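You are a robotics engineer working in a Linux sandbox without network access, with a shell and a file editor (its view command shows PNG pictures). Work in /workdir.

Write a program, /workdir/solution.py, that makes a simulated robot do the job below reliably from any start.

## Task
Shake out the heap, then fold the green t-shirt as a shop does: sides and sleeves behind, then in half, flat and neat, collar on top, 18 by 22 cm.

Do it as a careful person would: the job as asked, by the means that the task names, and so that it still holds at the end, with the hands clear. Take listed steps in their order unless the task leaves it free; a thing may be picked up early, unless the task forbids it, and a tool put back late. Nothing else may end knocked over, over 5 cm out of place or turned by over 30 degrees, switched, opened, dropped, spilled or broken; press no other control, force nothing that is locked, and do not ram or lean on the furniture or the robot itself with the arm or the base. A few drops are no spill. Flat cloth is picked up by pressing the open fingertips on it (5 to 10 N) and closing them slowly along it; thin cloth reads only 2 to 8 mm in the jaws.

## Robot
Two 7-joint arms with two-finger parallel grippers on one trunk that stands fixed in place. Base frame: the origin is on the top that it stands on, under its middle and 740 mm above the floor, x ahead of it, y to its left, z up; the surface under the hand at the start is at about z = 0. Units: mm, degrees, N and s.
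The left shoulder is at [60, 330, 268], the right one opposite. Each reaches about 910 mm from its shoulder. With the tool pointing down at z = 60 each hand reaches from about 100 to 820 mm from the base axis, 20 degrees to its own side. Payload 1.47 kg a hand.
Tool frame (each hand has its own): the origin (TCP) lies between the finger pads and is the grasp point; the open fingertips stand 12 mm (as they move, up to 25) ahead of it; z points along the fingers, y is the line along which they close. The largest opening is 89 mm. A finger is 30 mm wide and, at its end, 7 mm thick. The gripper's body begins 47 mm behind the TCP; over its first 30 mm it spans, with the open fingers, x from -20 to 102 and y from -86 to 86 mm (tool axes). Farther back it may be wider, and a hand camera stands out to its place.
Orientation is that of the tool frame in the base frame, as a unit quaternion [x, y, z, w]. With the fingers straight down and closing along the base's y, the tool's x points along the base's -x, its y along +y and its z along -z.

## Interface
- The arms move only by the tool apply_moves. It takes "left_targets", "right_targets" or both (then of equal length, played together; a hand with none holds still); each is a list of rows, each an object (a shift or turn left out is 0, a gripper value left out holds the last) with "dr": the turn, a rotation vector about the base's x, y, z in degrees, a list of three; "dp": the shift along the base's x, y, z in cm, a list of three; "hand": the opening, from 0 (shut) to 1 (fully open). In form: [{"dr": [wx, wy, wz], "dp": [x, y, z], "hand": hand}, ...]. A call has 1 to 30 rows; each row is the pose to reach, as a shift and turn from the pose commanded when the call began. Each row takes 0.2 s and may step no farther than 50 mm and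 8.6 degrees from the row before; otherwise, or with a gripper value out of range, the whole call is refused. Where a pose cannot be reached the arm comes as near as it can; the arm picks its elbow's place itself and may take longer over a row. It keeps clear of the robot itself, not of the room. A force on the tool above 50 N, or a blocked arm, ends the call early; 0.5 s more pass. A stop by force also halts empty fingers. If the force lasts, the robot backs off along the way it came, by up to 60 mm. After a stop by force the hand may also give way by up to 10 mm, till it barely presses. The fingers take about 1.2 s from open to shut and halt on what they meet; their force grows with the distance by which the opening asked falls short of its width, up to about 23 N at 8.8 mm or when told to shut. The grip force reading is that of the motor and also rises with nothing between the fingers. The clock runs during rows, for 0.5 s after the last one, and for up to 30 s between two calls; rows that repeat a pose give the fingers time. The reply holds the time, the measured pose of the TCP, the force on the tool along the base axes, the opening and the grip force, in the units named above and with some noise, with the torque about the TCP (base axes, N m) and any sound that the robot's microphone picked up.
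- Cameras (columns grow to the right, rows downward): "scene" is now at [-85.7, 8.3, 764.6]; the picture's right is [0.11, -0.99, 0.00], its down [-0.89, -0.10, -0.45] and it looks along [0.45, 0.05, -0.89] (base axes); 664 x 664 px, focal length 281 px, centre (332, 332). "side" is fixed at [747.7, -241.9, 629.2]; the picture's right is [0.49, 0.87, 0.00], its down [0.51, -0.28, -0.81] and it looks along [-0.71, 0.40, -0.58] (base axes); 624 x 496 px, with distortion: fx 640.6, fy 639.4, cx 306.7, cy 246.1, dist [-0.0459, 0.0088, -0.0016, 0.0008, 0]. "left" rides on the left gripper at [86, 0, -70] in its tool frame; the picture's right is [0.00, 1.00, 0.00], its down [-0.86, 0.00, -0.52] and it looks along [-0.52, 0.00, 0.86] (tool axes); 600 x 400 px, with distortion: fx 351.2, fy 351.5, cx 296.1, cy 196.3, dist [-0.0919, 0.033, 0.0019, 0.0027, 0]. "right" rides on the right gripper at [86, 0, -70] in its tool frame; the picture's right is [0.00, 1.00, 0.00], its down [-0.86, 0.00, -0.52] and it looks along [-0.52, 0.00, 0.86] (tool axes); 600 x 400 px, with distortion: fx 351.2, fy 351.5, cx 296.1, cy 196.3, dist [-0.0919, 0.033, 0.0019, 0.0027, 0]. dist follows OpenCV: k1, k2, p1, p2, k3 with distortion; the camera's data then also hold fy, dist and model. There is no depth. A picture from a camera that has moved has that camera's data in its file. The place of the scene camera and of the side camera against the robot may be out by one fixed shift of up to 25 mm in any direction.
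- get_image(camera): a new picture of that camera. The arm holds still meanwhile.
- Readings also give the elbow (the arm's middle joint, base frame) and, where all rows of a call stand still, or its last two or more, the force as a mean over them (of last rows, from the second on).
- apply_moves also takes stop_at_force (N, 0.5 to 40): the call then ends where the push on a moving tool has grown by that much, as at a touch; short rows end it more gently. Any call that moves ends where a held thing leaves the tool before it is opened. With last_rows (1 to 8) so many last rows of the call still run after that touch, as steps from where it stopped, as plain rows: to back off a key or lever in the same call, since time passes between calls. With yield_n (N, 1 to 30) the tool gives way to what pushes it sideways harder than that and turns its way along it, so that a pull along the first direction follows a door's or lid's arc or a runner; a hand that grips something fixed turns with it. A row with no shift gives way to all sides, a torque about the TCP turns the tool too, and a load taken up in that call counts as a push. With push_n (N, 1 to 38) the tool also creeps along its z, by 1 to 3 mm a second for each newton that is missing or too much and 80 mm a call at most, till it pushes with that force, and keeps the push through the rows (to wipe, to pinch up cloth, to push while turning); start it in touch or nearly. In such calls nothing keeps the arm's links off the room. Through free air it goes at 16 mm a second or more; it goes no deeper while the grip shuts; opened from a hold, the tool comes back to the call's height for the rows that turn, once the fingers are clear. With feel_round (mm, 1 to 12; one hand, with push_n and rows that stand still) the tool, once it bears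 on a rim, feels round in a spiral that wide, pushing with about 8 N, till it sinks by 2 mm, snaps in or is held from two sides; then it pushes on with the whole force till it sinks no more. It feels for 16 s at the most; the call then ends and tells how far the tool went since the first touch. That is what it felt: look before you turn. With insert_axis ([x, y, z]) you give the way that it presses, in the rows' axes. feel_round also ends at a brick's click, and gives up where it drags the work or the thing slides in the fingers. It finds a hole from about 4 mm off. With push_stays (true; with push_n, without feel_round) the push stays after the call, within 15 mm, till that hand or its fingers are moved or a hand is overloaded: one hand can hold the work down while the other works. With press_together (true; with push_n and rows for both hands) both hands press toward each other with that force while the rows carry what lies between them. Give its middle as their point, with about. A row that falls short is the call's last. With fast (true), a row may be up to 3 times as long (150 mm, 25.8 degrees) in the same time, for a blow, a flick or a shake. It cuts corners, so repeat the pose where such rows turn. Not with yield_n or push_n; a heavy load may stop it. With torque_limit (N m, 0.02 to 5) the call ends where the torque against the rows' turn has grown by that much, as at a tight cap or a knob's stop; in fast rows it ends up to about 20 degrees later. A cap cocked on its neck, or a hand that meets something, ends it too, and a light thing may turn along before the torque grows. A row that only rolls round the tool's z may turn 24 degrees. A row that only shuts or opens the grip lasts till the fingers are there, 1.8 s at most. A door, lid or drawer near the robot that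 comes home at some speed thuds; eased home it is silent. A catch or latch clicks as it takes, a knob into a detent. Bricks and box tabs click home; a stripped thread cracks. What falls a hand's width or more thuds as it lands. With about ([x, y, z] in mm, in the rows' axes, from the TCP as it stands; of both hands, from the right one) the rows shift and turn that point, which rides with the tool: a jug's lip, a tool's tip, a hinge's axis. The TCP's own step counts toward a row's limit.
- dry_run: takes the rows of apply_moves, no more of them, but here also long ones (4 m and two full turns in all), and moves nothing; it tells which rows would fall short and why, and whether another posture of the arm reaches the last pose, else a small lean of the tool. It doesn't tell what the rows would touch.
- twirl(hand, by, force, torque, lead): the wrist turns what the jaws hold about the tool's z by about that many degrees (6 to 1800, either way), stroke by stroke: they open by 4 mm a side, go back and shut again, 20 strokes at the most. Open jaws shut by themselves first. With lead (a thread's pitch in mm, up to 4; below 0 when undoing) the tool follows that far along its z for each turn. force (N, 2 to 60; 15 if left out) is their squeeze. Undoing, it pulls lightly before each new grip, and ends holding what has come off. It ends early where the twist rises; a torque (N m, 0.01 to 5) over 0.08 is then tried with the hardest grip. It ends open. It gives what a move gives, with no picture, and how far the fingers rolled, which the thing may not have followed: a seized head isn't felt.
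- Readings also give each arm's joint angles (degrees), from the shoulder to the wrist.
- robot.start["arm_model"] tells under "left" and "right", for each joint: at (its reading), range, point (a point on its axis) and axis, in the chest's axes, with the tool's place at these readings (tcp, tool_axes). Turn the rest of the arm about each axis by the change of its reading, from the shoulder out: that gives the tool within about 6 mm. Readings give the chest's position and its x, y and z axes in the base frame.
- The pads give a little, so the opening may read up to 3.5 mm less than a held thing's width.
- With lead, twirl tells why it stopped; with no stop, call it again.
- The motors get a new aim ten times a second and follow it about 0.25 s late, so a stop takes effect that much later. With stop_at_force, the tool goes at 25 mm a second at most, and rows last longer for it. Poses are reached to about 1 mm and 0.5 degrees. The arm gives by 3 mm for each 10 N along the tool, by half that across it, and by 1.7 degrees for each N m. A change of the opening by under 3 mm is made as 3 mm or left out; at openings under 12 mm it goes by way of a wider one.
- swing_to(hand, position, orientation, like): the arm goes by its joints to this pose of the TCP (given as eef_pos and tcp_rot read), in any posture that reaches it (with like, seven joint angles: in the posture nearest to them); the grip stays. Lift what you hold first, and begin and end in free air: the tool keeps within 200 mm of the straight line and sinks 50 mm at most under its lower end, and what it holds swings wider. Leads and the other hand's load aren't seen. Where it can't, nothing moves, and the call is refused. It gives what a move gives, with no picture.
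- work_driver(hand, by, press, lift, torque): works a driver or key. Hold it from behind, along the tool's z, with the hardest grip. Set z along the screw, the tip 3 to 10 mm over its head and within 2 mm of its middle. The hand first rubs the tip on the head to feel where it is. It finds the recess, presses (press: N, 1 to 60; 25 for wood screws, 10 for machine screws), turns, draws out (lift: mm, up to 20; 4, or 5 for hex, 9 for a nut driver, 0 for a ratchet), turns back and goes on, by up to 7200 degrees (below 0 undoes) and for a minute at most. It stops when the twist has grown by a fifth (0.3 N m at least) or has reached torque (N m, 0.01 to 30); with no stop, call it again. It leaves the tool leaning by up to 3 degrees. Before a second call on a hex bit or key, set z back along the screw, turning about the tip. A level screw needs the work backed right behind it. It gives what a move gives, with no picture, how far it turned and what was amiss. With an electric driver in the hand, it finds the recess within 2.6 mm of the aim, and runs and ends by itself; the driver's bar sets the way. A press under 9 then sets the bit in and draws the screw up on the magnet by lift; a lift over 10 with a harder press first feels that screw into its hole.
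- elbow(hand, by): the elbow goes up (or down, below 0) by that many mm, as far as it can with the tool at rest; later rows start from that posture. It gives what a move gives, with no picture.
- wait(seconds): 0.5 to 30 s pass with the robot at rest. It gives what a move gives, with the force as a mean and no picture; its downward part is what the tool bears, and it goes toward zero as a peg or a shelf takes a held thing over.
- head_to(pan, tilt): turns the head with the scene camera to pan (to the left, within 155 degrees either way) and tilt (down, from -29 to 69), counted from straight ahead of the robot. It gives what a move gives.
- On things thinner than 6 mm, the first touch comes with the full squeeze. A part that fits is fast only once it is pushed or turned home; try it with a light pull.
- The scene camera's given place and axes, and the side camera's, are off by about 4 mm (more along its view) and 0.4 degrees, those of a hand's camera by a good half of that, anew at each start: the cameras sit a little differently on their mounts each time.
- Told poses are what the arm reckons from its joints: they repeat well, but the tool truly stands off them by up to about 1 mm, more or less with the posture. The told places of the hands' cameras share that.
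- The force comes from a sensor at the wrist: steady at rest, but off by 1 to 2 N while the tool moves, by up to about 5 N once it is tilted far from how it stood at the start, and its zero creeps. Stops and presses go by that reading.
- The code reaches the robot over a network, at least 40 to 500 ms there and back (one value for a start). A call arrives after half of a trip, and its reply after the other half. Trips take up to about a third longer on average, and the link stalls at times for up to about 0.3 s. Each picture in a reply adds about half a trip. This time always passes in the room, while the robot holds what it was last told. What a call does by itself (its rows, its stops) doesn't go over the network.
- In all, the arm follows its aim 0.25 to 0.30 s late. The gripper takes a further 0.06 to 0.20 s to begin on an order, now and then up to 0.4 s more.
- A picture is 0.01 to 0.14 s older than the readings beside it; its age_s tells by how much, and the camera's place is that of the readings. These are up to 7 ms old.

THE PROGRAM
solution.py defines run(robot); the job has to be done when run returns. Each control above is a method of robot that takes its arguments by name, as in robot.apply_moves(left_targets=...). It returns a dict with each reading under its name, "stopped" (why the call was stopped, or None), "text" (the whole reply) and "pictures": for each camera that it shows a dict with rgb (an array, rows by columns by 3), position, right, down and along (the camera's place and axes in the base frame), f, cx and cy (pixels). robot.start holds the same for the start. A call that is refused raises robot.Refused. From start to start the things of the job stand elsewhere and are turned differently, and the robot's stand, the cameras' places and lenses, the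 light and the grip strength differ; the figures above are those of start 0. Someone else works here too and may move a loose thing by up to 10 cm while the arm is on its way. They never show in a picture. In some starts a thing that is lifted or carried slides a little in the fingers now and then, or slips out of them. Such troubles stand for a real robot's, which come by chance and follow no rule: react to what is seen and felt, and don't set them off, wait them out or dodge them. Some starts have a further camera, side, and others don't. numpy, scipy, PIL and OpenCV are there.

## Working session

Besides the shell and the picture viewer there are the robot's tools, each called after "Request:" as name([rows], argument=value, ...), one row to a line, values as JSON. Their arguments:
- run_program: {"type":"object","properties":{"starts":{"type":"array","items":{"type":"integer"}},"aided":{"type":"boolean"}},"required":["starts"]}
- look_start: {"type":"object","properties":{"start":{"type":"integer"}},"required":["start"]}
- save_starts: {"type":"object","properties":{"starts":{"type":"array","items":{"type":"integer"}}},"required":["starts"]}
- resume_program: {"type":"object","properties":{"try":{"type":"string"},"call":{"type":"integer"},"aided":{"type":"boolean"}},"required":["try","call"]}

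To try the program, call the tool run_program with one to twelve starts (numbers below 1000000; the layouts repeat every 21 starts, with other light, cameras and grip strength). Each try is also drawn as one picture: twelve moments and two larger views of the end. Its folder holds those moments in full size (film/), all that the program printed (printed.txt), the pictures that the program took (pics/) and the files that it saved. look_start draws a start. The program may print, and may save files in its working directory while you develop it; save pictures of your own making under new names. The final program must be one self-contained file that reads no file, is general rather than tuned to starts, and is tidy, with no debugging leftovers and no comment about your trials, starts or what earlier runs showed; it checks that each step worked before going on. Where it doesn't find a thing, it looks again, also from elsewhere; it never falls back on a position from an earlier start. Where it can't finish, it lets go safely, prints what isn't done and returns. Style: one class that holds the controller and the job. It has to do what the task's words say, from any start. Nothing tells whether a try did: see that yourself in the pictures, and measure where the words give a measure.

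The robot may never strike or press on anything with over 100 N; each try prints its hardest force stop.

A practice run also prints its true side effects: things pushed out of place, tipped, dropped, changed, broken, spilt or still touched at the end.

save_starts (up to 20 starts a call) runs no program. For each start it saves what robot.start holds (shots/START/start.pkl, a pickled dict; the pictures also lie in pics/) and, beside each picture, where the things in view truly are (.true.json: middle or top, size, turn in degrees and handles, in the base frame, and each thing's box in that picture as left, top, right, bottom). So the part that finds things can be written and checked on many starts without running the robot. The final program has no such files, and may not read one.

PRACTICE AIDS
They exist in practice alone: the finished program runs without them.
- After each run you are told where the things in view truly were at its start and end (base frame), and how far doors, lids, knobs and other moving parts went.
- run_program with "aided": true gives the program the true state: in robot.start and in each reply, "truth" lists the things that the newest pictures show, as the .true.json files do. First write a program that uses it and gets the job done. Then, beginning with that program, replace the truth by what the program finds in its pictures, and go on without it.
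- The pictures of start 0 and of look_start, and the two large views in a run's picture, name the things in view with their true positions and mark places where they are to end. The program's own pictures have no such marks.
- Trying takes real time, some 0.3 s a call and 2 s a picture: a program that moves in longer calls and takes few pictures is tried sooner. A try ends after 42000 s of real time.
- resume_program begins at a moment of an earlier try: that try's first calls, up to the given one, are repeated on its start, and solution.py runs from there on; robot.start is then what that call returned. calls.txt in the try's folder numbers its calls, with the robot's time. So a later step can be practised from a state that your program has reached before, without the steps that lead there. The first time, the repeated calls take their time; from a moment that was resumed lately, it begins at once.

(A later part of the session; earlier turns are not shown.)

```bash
        """Corners of the outline: each one's place, its way into the cloth and the share of cloth round it."""
        ring, points = self.rim(), self.cloth_points()
        size = 2 * int(radius / CELL) + 1
        disc = cv2.getStructuringElement(cv2.MORPH_ELLIPSE, (size, size)).astype(np.float32)
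        share = cv2.filter2D((self.cloth | ~self.seen).astype(np.float32), -1, disc / disc.sum())
        share = ndimage.map_coordinates(share, ((ring - (self.X[0, 0], self.Y[0, 0])) / CELL).T, order=1)
        found = np.flatnonzero((share == ndimage.minimum_filter1d(share, 21, mode="wrap")) & (share < 0.44))
        return [(ring[k], unit(points[np.linalg.norm(points - ring[k], axis=1) < 1.3 * radius].mean(axis=0) - ring[k]), share[k]) for k in found]

    def find_hem(self):
        """The two hem corners and the way from the hem into the shirt, if they lie free."""
        ring, best = self.rim(), (np.inf, None)
        tips = [tip for tip in self.tips() if tip[2] < 0.38]
        for k, (a, into_a, _) in enumerate(tips):
            for b, into_b, _ in tips[:k]:
                span, along = np.linalg.norm(b - a), unit(b - a)
                up = np.array([-along[1], along[0]])
                up *= np.sign(up @ (into_a + into_b))
                if not 1.72 * HALF_BODY < span < 2.15 * HALF_BODY:
                    continue
                edges = np.vstack([np.linspace(a + 70.0 * up, a, 6), np.linspace(a, b, 12), np.linspace(b, b + 70.0 * up, 6)])
                off = np.linalg.norm(edges[:, None] - ring[None], axis=2).min(axis=1)
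                if off.max() < 28.0 and off.mean() < min(11.0, best[0]):
                    best = (off.mean(), (a, b, up))
        return best[1]

    def hanging(self, hands):
        """The held cloth as the head sees it: how deep it hangs along the hands' line, and the area of print."""
        x, z = (np.mean([self.aim[hand][k] for hand in hands]) for k in (0, 2))
        Z, Y = np.meshgrid(np.arange(z - 30.0, -30.0, -3.0), np.arange(-360.0, 360.0, 3.0), indexing="ij")
        tint, shown = self.tints(self.picture("scene"), np.dstack([np.full_like(Z, x), Y, Z]))
        ends = [self.aim[hand][1] for hand in hands]
        green = self.green(tint) & shown & (Y > min(ends) - 130.0) & (Y < max(ends) + 130.0)
        cloth = ndimage.binary_fill_holes(self.largest(ndimage.binary_closing(green, iterations=3)))
        if cloth.sum() < 1000:
            raise Trouble("no shirt hangs from the hands")
        return Y[0], np.where(cloth, z - Z, 0.0).max(axis=0), 9.0 * (cloth & ~green).sum()

    def locate(self, outline, origin, angle):
        """Fits an outline in the shirt's axes to the cloth; gives its origin, its axes and its misfit."""
        distance = CELL * (ndimage.distance_transform_edt(~self.cloth) - ndimage.distance_transform_edt(self.cloth))
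        sure = ndimage.binary_erosion(self.seen, iterations=5)
        points = trace(outline, 8.0)

        def axes(angle):
            return np.array([toward(angle), toward(angle - 90.0)])

        def misses(fit):
            cells = ((fit[:2] + points @ axes(fit[2]) - (self.X[0, 0], self.Y[0, 0])) / CELL).T
            return ndimage.map_coordinates(distance, cells, order=1, mode="nearest") * ndimage.map_coordinates(sure, cells, order=0)

        fit = np.r_[origin, angle]
        for scale in (25.0, 5.0):
            fit = optimize.least_squares(misses, fit, loss="cauchy", f_scale=scale, diff_step=None, x_scale=(1.0, 1.0, 0.3), max_nfev=25).x
        return fit[:2], axes(fit[2]), np.abs(misses(fit))

    # ------------------------------------------------------------ shaking out

    def shake(self, hands, drop):
        up = {hand: self.aim[hand] for hand in hands}
        down = {hand: changed(p, z=p[2] - drop) for hand, p in up.items()}
        self.move([down, down, up, up] * 2, speed=140.0, rest=3)
        self.confirm(hands)

    def pair(self, middle, z, span, turn=0.0, leans=((0, 0), (0, 0)), yaws=(-90.0, 90.0)):
        """A step with the hands span apart round a middle, their line turned from the base's y."""
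        return {hand: pose(middle + SIDE[hand] * span / 2.0 * toward(90.0 + turn), z, yaw + turn, lean)
                for hand, lean, yaw in zip(HANDS, leans, yaws)}

    def pick_up(self):
        """Takes the heap by the tab that sticks out most; gives the hand that holds it."""
        choices = []
        for tip, into, share in self.tips():
            xy = tip + 13.0 * into
            for hand in HANDS:
                reach = np.linalg.norm(xy - self.arm[hand]["points"][0, :2])
                if np.linalg.norm(xy) > 135.0 and 250.0 < reach < 700.0 and xy[0] < self.table_end - 20.0:
                    choices.append((share + reach / 5000.0, hand, xy, into))
        if not choices:
            raise Trouble("no edge of the shirt is in reach")
        _, hand, xy, into = min(choices, key=lambda choice: choice[0])
        self.step_aside(OTHER[hand])
        self.pinch({hand: self.grip_pose(hand, xy, into)}, hover=85.0)
        return hand

    def step_aside(self, hand):
        self.travel([{hand: pose((450.0, 310.0 * SIDE[hand]), 330.0)}])

    def trail_from_one(self, hand):
        """Shakes the shirt from one hand and trails it over the table, its lowest corner last."""
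        s, p = SIDE[hand], self.aim[hand]
        top = pose((330.0, -70.0 * s), 590.0, 0.0, (-5.0, 35.0 * s))
        self.travel([{hand: changed(p, z=150.0, x=np.clip(p[0], 280.0, 380.0), y=0.5 * p[1], gap=0.0)}, {hand: top}], speed=80.0)
        self.shake([hand], 130.0)
        depth = min(self.hanging([hand])[1].max(), 540.0)
        touch = pose((320.0, -170.0 * s), depth, 0.0, (-10.0, 35.0 * s))
        self.travel([{hand: touch}, {hand: pose((320.0, 230.0 * s), max(depth - 370.0, 60.0))}], speed=48.0)
        self.confirm([hand])

    def stretch(self):
        """Lifts the shirt with both hands, draws it taut and shakes it; gives the span."""
        span = np.clip(np.linalg.norm(self.aim["left"][:2] - self.aim["right"][:2]), 230.0, 420.0)
        yaws = [np.clip(self.aim[hand][3], *sorted((0.0, -60.0 * SIDE[hand]))) for hand in HANDS]
        lifted = {hand: changed(self.aim[hand], z=max(self.aim[hand][2], 70.0)) for hand in HANDS}
        self.travel([lifted, self.pair((400.0, 0.0), 490.0, max(0.85 * span, 230.0), yaws=yaws)], speed=80.0)
        self.confirm(HANDS)
        self.move([self.pair((400.0, 0.0), 490.0, 480.0, yaws=yaws)], speed=10.0, stop_at_force=2.5)
        span = self.aim["left"][1] - self.aim["right"][1] - 16.0
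        self.move([self.pair((400.0, 0.0), 490.0, span, yaws=yaws)])
        self.shake(HANDS, 110.0)
        return span

    def trail_from_both(self, depth):
        """Trails the hanging shirt away from the robot, so that its lowest part lies flat near the robot."""
        end = min(self.table_end - 40.0, 450.0)
        way = [(205.0, depth + 20.0), (end, max(depth - (end - 205.0) + 45.0, 60.0)), (end, 30.0)]
        self.travel([{hand: changed(self.aim[hand], x=x, z=z) for hand in HANDS} for x, z in way[:1]], speed=60.0, rest=1)
        self.travel([{hand: changed(self.aim[hand], x=x, z=z, lean=(0, 0)) for hand in HANDS} for x, z in way[1:]], speed=42.0)
        self.confirm(HANDS)

    def take_tail(self, hand, way):
        """Pinches the corner that lies farthest along the given way."""
        tips = [tip for tip in self.tips() if np.linalg.norm(tip[0] - self.aim[OTHER[hand]][:2]) > 170.0]
        if not tips:
            raise Trouble("no corner of the shirt lies free")
        tip, into, _ = max(tips, key=lambda tip: tip[0] @ way - 150.0 * tip[2])
        self.pinch({hand: self.grip_pose(hand, tip + 16.0 * into, into)}, hover=50.0)

    def open_up(self):
        """Goes from corner to corner until both hands hold the hem."""
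        older = self.pick_up()
        self.trail_from_one(older)
        self.survey([OTHER[older]])
        self.take_tail(OTHER[older], np.array([0.0, -SIDE[older]]))
        for _ in range(7):
            span = self.stretch()
            places, depths, _ = self.hanging(HANDS)
            hand = self.hand_to_move(span, places, depths, older)
            if hand is None:
                return span
            self.trail_from_both(min(depths.max(), 430.0))
            self.release({hand: (10.0, 10.0 * SIDE[hand])})
            self.survey([hand])
            older = OTHER[hand]
            if self.find_hem():
                self.release({older: (10.0, 10.0 * SIDE[older])})
                self.survey()
                return self.take_hem()
            self.take_tail(hand, np.array([-1.0, 0.0]))
        raise Trouble("the hem did not come free")

    def hand_to_move(self, span, places, depths, older):
        return older

    def take_hem(self):
        """Pinches both hem corners and lifts the shirt by them; gives the span."""
        hem = self.find_hem()
        if not hem:
            raise Trouble("the hem does not lie free")
        a, b, up = hem
        if (a - b) @ (-0.3, 1.0) < 0.0:
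            a, b = b, a
        turn = (heading(a - b) + 90.0) % 360.0 - 180.0
        grips = {hand: self.grip_pose(hand, corner - 18.0 * SIDE[hand] * unit(a - b) + 15.0 * up, up, turn - 90.0 * SIDE[hand])
                 for hand, corner in zip(HANDS, (a, b))}
        span = 2.0 * HALF_BODY - 34.0
        middle = (a + b) / 2.0
        lift = [self.pair(middle + ((380.0, 0.0) - middle) * f, 60.0 + 430.0 * f, span, turn * (1.0 - f)) for f in np.linspace(0, 1, 5)]
        self.pinch(grips, then=self.route(lift, grips))
        self.travel(lift, speed=80.0)
        self.confirm(HANDS)
        self.move([self.pair((380.0, 0.0), 530.0, span)])
        self.shake(HANDS, 90.0)
        return span

    def lay_out(self, span):
        """Lays the shirt that hangs by its hem across the table, front down, the hem to the left."""
        self.travel([self.pair((380.0, 0.0), 470.0, span)], rest=1)
        turn = -90.0 if self.hanging(HANDS)[2] > 3500.0 else 90.0
        if turn < 0.0:
            half, full, end = np.array([((0, 12), (25, 22)), ((0, 39), (25, 24)), ((0, 8), (10, 0))], float)
        else:
            half, full, end = np.array([((6, 0), (3, 0)), ((0, 28), (0, 0)), ((12, -10), (2, 0))], float)

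        def step(middle, z, share, leans, lag):
            yaws = [-90.0 * SIDE[hand] - (lag * turn if SIDE[hand] * turn < 0.0 else 0.0) for hand in HANDS]
            return self.pair(middle, z, span, turn * share, leans, yaws)

        x, y = 325.0, 172.0
        swing = [step((380.0 + (x - 365.0) * f * f, (y - 445.0) * f), 470.0 - 25.0 * f, f,
                      2.0 * f * half if f <= 0.5 else half + (full - half) * (2.0 * f - 1.0), 0.15 * f * f) for f in np.linspace(0, 1, 7)[1:]]
        down = [step((x + 8.0, y - 400.0), 375.0, 1.0, 0.85 * full + 0.15 * end, 0.13), step((x, y - 25.0), 15.0, 1.0, end, 0.05),
                step((x, y), 8.0, 1.0, end, 0.05)]
        self.prepare(swing + down)
        self.move(swing, speed=48.0, rest=1)
        self.move(down, speed=40.0)
        self.confirm(HANDS)
        self.release({hand: (20.0, 20.0) for hand in HANDS})
        back = [self.pair((x + 50.0, 110.0), 130.0, 300.0, 0.8 * turn, ((12, 0), (12, 0))), self.pair((390.0, 20.0), 300.0, 320.0, 0.4 * turn)]
        self.travel(back)

    # ------------------------------------------------------------ folding

    @staticmethod
    def outline(near=-np.inf, far=np.inf):
        """The shirt's outline with its sides folded in at these lines."""
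        whole = np.vstack([HALF_OUTLINE, HALF_OUTLINE[-2:0:-1] * (-1.0, 1.0)])
        points = trace(whole, 4.0)
        points = points[(points[:, 0] > near) & (points[:, 0] < far)]
        return points

    def fold_side(self, side, origin, axes, line, middle_x):
        """Draws the shirt by one side until its middle lies at middle_x, then folds that side in at the line."""
        own = (self.cloth_points() - origin) @ axes.T
        corner = own[np.argmax(side * own[:, 0] - own[:, 1])]
        upper = own[own[:, 1] > 0.55 * SHIRT_LENGTH]
        sleeve = upper[side * upper[:, 0] > (side * upper[:, 0]).max() - 6.0].mean(axis=0)
        inset = PINCH_GAP / 2.0 - 3.0
        spots = {"left": corner + (-side * inset, 17.0), "right": sleeve - (side * inset, 0.0)}
        if side > 0.0:
            spots["right"][0] -= max((origin + spots["right"] @ axes)[0] + PINCH_GAP / 2.0 + 8.0 - self.table_end, 0.0)
        grips = {hand: self.grip_pose(hand, origin + spot @ axes, axes[0], -90.0 * SIDE[hand]) for hand, spot in spots.items()}
        pull = max(side * (middle_x - (origin + 200.0 * axes[1])[0]), 0.0) + PINCH_GAP / 2.0
        leans = {(-1.0, "left"): ((16, -18), (24, -8), (30, 0), (self.LEAN, 0)), (-1.0, "right"): ((38, -12), (38, 5), (32, 10), (self.LEAN, 0)),
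                 (1.0, "left"): ((0, 0), (0, 0), (-8, -4), (-0.6 * self.LEAN, -8)), (1.0, "right"): ((0, 0), (0, 0), (-8, 4), (-0.6 * self.LEAN, 8))}
        steps = [{}, {}, {}, {}]
        for hand, spot in spots.items():
            flap = side * (spot[0] - line) - PINCH_GAP / 2.0
            way = ((flap, 10.0), (0.45 * flap, 8.0 + 0.85 * self.RISE * flap), (-0.35 * flap, 10.0 + self.RISE * flap), (3.0 - flap, 10.0))
            for step, (out, z), lean in zip(steps, way, leans[side, hand]):
                step[hand] = pose(origin + (line + side * (pull + out), spot[1]) @ axes, z, grips[hand][3], lean)
        self.pinch(grips, then=steps)
        self.move(steps[:1], speed=25.0)
        self.note()
        self.move(steps[1:], speed=25.0)
        self.confirm(HANDS)
        self.note()
        self.release({hand: -30.0 * side * axes[0] for hand in HANDS})
        return origin + side * pull * axes[0]

    def strip(self):
        """The rectangle round the cloth: its middle, its axes (across, up) and its size."""
        points = self.cloth_points()
        middle, size, angle = cv2.minAreaRect(points.astype(np.float32))
        axes = np.array([toward((angle + 45.0) % 90.0 - 45.0), toward((angle + 45.0) % 90.0 - 135.0)])
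        return np.array(middle), axes, np.ptp(points @ axes.T, axis=0)

    def fold_in_half(self):
        """Carries the collar end over onto the hem."""
        middle, axes, size = self.strip()
        own = (self.cloth_points() - middle) @ axes.T
        leans = {"left": ((8, 0), (16, -5), (14, 0), (4, 14)), "right": ((8, 0), (12, 0), (5, -3), (-10, -4))}
        grips, steps = {}, [{}, {}, {}]
        centre = np.mean(np.percentile(own[:, 0], (2, 98)))
        for hand in HANDS:
            across = centre + 68.0 * SIDE[hand]
            column = own[np.abs(own[:, 0] - across) < 12.0, 1]
            start = column.max() - 5.0 - (PINCH_GAP / 2.0 - 3.0)
            yaw = heading(axes[0]) + (0.0 if hand == "left" else 180.0)
            grips[hand] = pose(middle + (across, start) @ axes, 3.0, yaw, leans[hand][0][0] * axes[0], PINCH_GAP)
            end = own[:, 1].min() + (own[:, 1].max() - start) + PINCH_GAP / 2.0
            for step, (share, z), lean in zip(steps, ((0.25, 10.0 + 170.0 * self.HRISE), (0.65, 15.0 + 180.0 * self.HRISE), (1.0, 22.0)), leans[hand][1:]):
                step[hand] = pose(middle + (across, start + share * (end - start)) @ axes, z, yaw, lean)
        self.travel([{"right": pose((400.0, -170.0), 260.0, 90.0, gap=PINCH_GAP)},
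                     {"right": changed(grips["right"], x=grips["right"][0] + 35.0, y=-170.0, z=100.0)}])
        self.pinch_close(grips, steps)
        self.move(steps[:2], speed=30.0)
        self.note()
        self.move(steps[2:], speed=30.0)
        self.confirm(HANDS)
        self.note()
        self.release({"left": (8.0, 30.0), "right": (-8.0, 12.0)})
        self.travel([{"left": pose((440.0, 220.0), 130.0, 0.0, (0, 10), 46.0), "right": pose((260.0, 0.0), 130.0, 150.0, gap=46.0)}])

    def pinch_close(self, grips, then):
        self.pinch(grips, then, via=None)

    def fold(self):
        self.survey()
        origin, axes, misfit = self.locate(self.outline(), (325.0, 187.0), 0.0)
        print("flat", origin.round(), axes[0].round(3), misfit.mean().round(1), misfit.max().round(), self.print_area)
        origin = self.fold_side(-1.0, origin, axes, -WIDTH / 2.0, np.clip(self.table_end - 215.0, 235.0, 300.0))
        self.survey()
        origin, axes, misfit = self.locate(self.outline(-WIDTH / 2.0), origin, heading(axes[0]))
        own = (self.cloth_points() - origin) @ axes.T
        edge = np.median([own[np.abs(own[:, 1] - up) < 5.0, 0].min() for up in np.arange(40.0, 380.0, 20.0)])
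        print("one side", origin.round(), axes[0].round(3), misfit.mean().round(1), misfit.max().round(), "edge", round(edge))
        self.fold_side(1.0, origin, axes, edge + WIDTH, min(self.table_end - 108.0, 330.0))
        self.survey()
        print("strip", *[np.round(v, 2) for v in self.strip()])
        self.fold_in_half()
        self.survey()
        print("folded", *[np.round(v, 2) for v in self.strip()], self.print_area)

    def run(self):
        self.get_ready()
        for _ in range(self.ATTEMPTS):
            try:
                self.survey()
                self.lay_out(self.take_hem() if self.find_hem() else self.open_up())
                self.fold()
                return
            except Trouble as trouble:
                print("Starting again:", trouble)
                self.put_down()
E
python3 - <<'E'
s=open('/workdir/main.py').read()
s=s.replace('''    def pinch(self, grips, then=(), hover=40.0, via=()):''','''    def pinch(self, grips, then=(), hover=40.0, high=None):''')
s=s.replace('''        high = {hand: changed(p, z=hover + 110.0, x=max(p[0], 0.5 * p[0] + 170.0)) for hand, p in grips.items()}
        self.travel(list(via) + [high, above], then=[down] + list(then))''','''        high = high or {hand: changed(p, z=hover + 110.0, x=max(p[0], 0.5 * p[0] + 170.0)) for hand, p in grips.items()}
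        self.travel([high, above], then=[down] + list(then))''')
s=s.replace('''        self.pinch_close(grips, steps)
''','''        self.pinch(grips, steps, high={"left": changed(grips["left"], x=grips["left"][0] + 70.0, y=-150.0, z=120.0, lean=(14, 0))})
''').replace('''    def pinch_close(self, grips, then):
        self.pinch(grips, then, via=None)

''','')
open('/workdir/main.py','w').write(s)
E
cat > dev.py <<'E'


import os, time
class Dev(ShirtFolder):
    ATTEMPTS, LEAN, RISE, HRISE = 2, 20.0, 0.6, 0.6
    truth = None
    def log(self, *a):
        with open("log.txt", "a") as f:
            print(*a, file=f)
    def call(self, name, **arguments):
        t = time.time(); s = super().call(name, **arguments)
        import sys
        who = [f for f in (sys._getframe(k).f_code.co_name for k in range(1, 5)) if f not in ("move", "travel", "swing")][0]
        extra = [l for l in s["text"].split("\n") if not l.startswith(("left_", "right_", "time", "chest", "head", "stop")) and "allow a turn" not in l]
        self.log("%-14s %s real %.0f t %.1f %s %s" % (who, name[:5], time.time() - t, s["time_s"], (s["stopped"] or "")[:110], extra or ""),
                 *["%s %s F%s w%.1f el%s" % (h[0], self.measured(h)[:6].round().astype(int).tolist(), s[h + "_contact_force"], s[h + "_gripper_width"],
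                                             np.round(s[h + "_elbow"]).astype(int).tolist()) for h in HANDS])
        return s
    def picture(self, camera):
        reply = self.robot.get_image(camera=camera)
        t = (reply.get("truth") or [None])[0]
        if t:
            self.truth = t
            self.log("   truth", camera, np.array(t["own_corners"]).astype(int).tolist(), t["neck"], t["lies_open"], t["top_z"])
        return reply["pictures"][camera]
    def note(self):
        self.picture("side" if "side" in self.robot.start["pictures"] else "scene")
    def hanging(self, hands):
        out = super().hanging(hands); self.log("   hanging depth", out[1].max(), "at", out[0][np.argmax(out[1])], "print", out[2]); return out
    def find_hem(self):
        out = super().find_hem(); self.log("   hem", out); return out
    def pinch(self, grips, *a, **k):
        self.log("   pinch", {h: p.round().tolist() for h, p in grips.items()}); return super().pinch(grips, *a, **k)
    def hand_to_move(self, span, places, depths, older):
        C = np.array(self.truth["own_corners"], float)
        held = {h: set(np.flatnonzero(np.linalg.norm(C - self.aim[h][:3], axis=1) < 75).tolist()) for h in HANDS}
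        low = int(np.argmin(C[:, 2])); self.log("   held", held, "low", low, "span", round(span))
        if sorted(map(tuple, held.values())) == [(0,), (1,)]: return None
        for h in HANDS:
            if held[h] == {low ^ 1}: return OTHER[h]
        for h in HANDS:
            if len(held[h]) != 1 and len(held[OTHER[h]]) == 1: return h
        return older

def run(robot):
    n = int(os.getcwd().split("start")[-1]); f = Dev(robot)
    f.LEAN, f.RISE, f.HRISE = {0: (20, .6, .6), 3: (20, .6, .8), 15: (20, .85, .45), 12: (5, .6, .6), 14: (20, .85, .8), 9: (30, .4, .3)}.get(n, (20, .6, .6))
    try:
        f.run()
    finally:
        f.note(); print("table end", f.table_end)
E
cat main.py dev.py > solution.py
cat > t_vis.py <<'E'
import sys,pickle,time
from util import *
import solution as S
class R: pass
def make(run):
    r=R(); r.start=pickle.load(open('/workdir/shots/0/start.pkl','rb')); f=S.ShirtFolder(r); f.withdraw=lambda h:None; return f
def aim_from(p):
    # hand pose from a hand camera's data
    al,dn,rt=map(np.array,(p['along'],p['down'],p['right'])); z=0.856*al-0.517*dn; x=-0.517*al-0.856*dn
    tcp=np.array(p['position'])-86*x+70*z; return S.pose((tcp+24.5*z)[:2],(tcp+24.5*z)[2],S.heading(x))
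def survey(f,files):
    pics={os.path.basename(k)[4:-4]:load(k) for k in files}
    f.picture=lambda c:pics[c]
    for h in pics: f.aim[h]=aim_from(pics[h])
    f.survey(list(pics)); return pics
def px(p,res=1.5): return (int((400-p[1])/res),int((560-p[0])/res))
def draw(f,pic,res=1.5):
    im=top(pic,0,560,-400,400,res=res,z=3,grid=False)
    cv2.polylines(im,[np.array([px(p) for p in f.rim()])],True,(0,255,255),1)
    for t,u,s in f.tips():
        cv2.arrowedLine(im,px(t),px(t+25*u),(0,0,255),1); cv2.putText(im,'%.2f'%s,px(t-12*u),0,0.4,(255,0,0),1)
    h=f.find_hem()
    if h: cv2.line(im,px(h[0]),px(h[1]),(255,0,255),2)
    cv2.line(im,px((f.table_end,400)),px((f.table_end,-400)),(255,255,0),1)
    return im
if __name__=='__main__':
    ims=[]
    for run in ('006_start0','006_start1','006_start7','006_start8','006_start13','006_start14'):
        f=make(run); t=time.time()
        L=sorted(glob.glob(f'runs/{run}/pics/*_left.png')); Rr=sorted(glob.glob(f'runs/{run}/pics/*_right.png'))
        p=survey(f,[L[1],Rr[1]]); t=time.time()-t; ims.append(label(draw(f,p['left']),run+' %.2f'%t))
        p=survey(f,[Rr[2]]); ims.append(draw(f,p['right']))
        k=sorted(glob.glob(f'runs/{run}/pics/*_scene.png'))[-2]; f.picture=lambda c:load(k)
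        f.aim={'left':S.pose((380,220),450),'right':S.pose((380,-220),450)}; y,d,pa=f.hanging(S.HANDS); print(run,f.table_end,d.max(),y[d.argmax()],pa)
    sheet(ims,4,'v/a.png')
E
python3 t_vis.py
```

```text
006_start0 506.0 300.0 -186.0 837.0
006_start1 460.0 231.0 -69.0 54.0
006_start7 504.0 150.0 24.0 72.0
006_start8 504.0 282.0 111.0 360.0
006_start13 508.0 276.0 -135.0 225.0
006_start14 508.0 201.0 15.0 63.0
```

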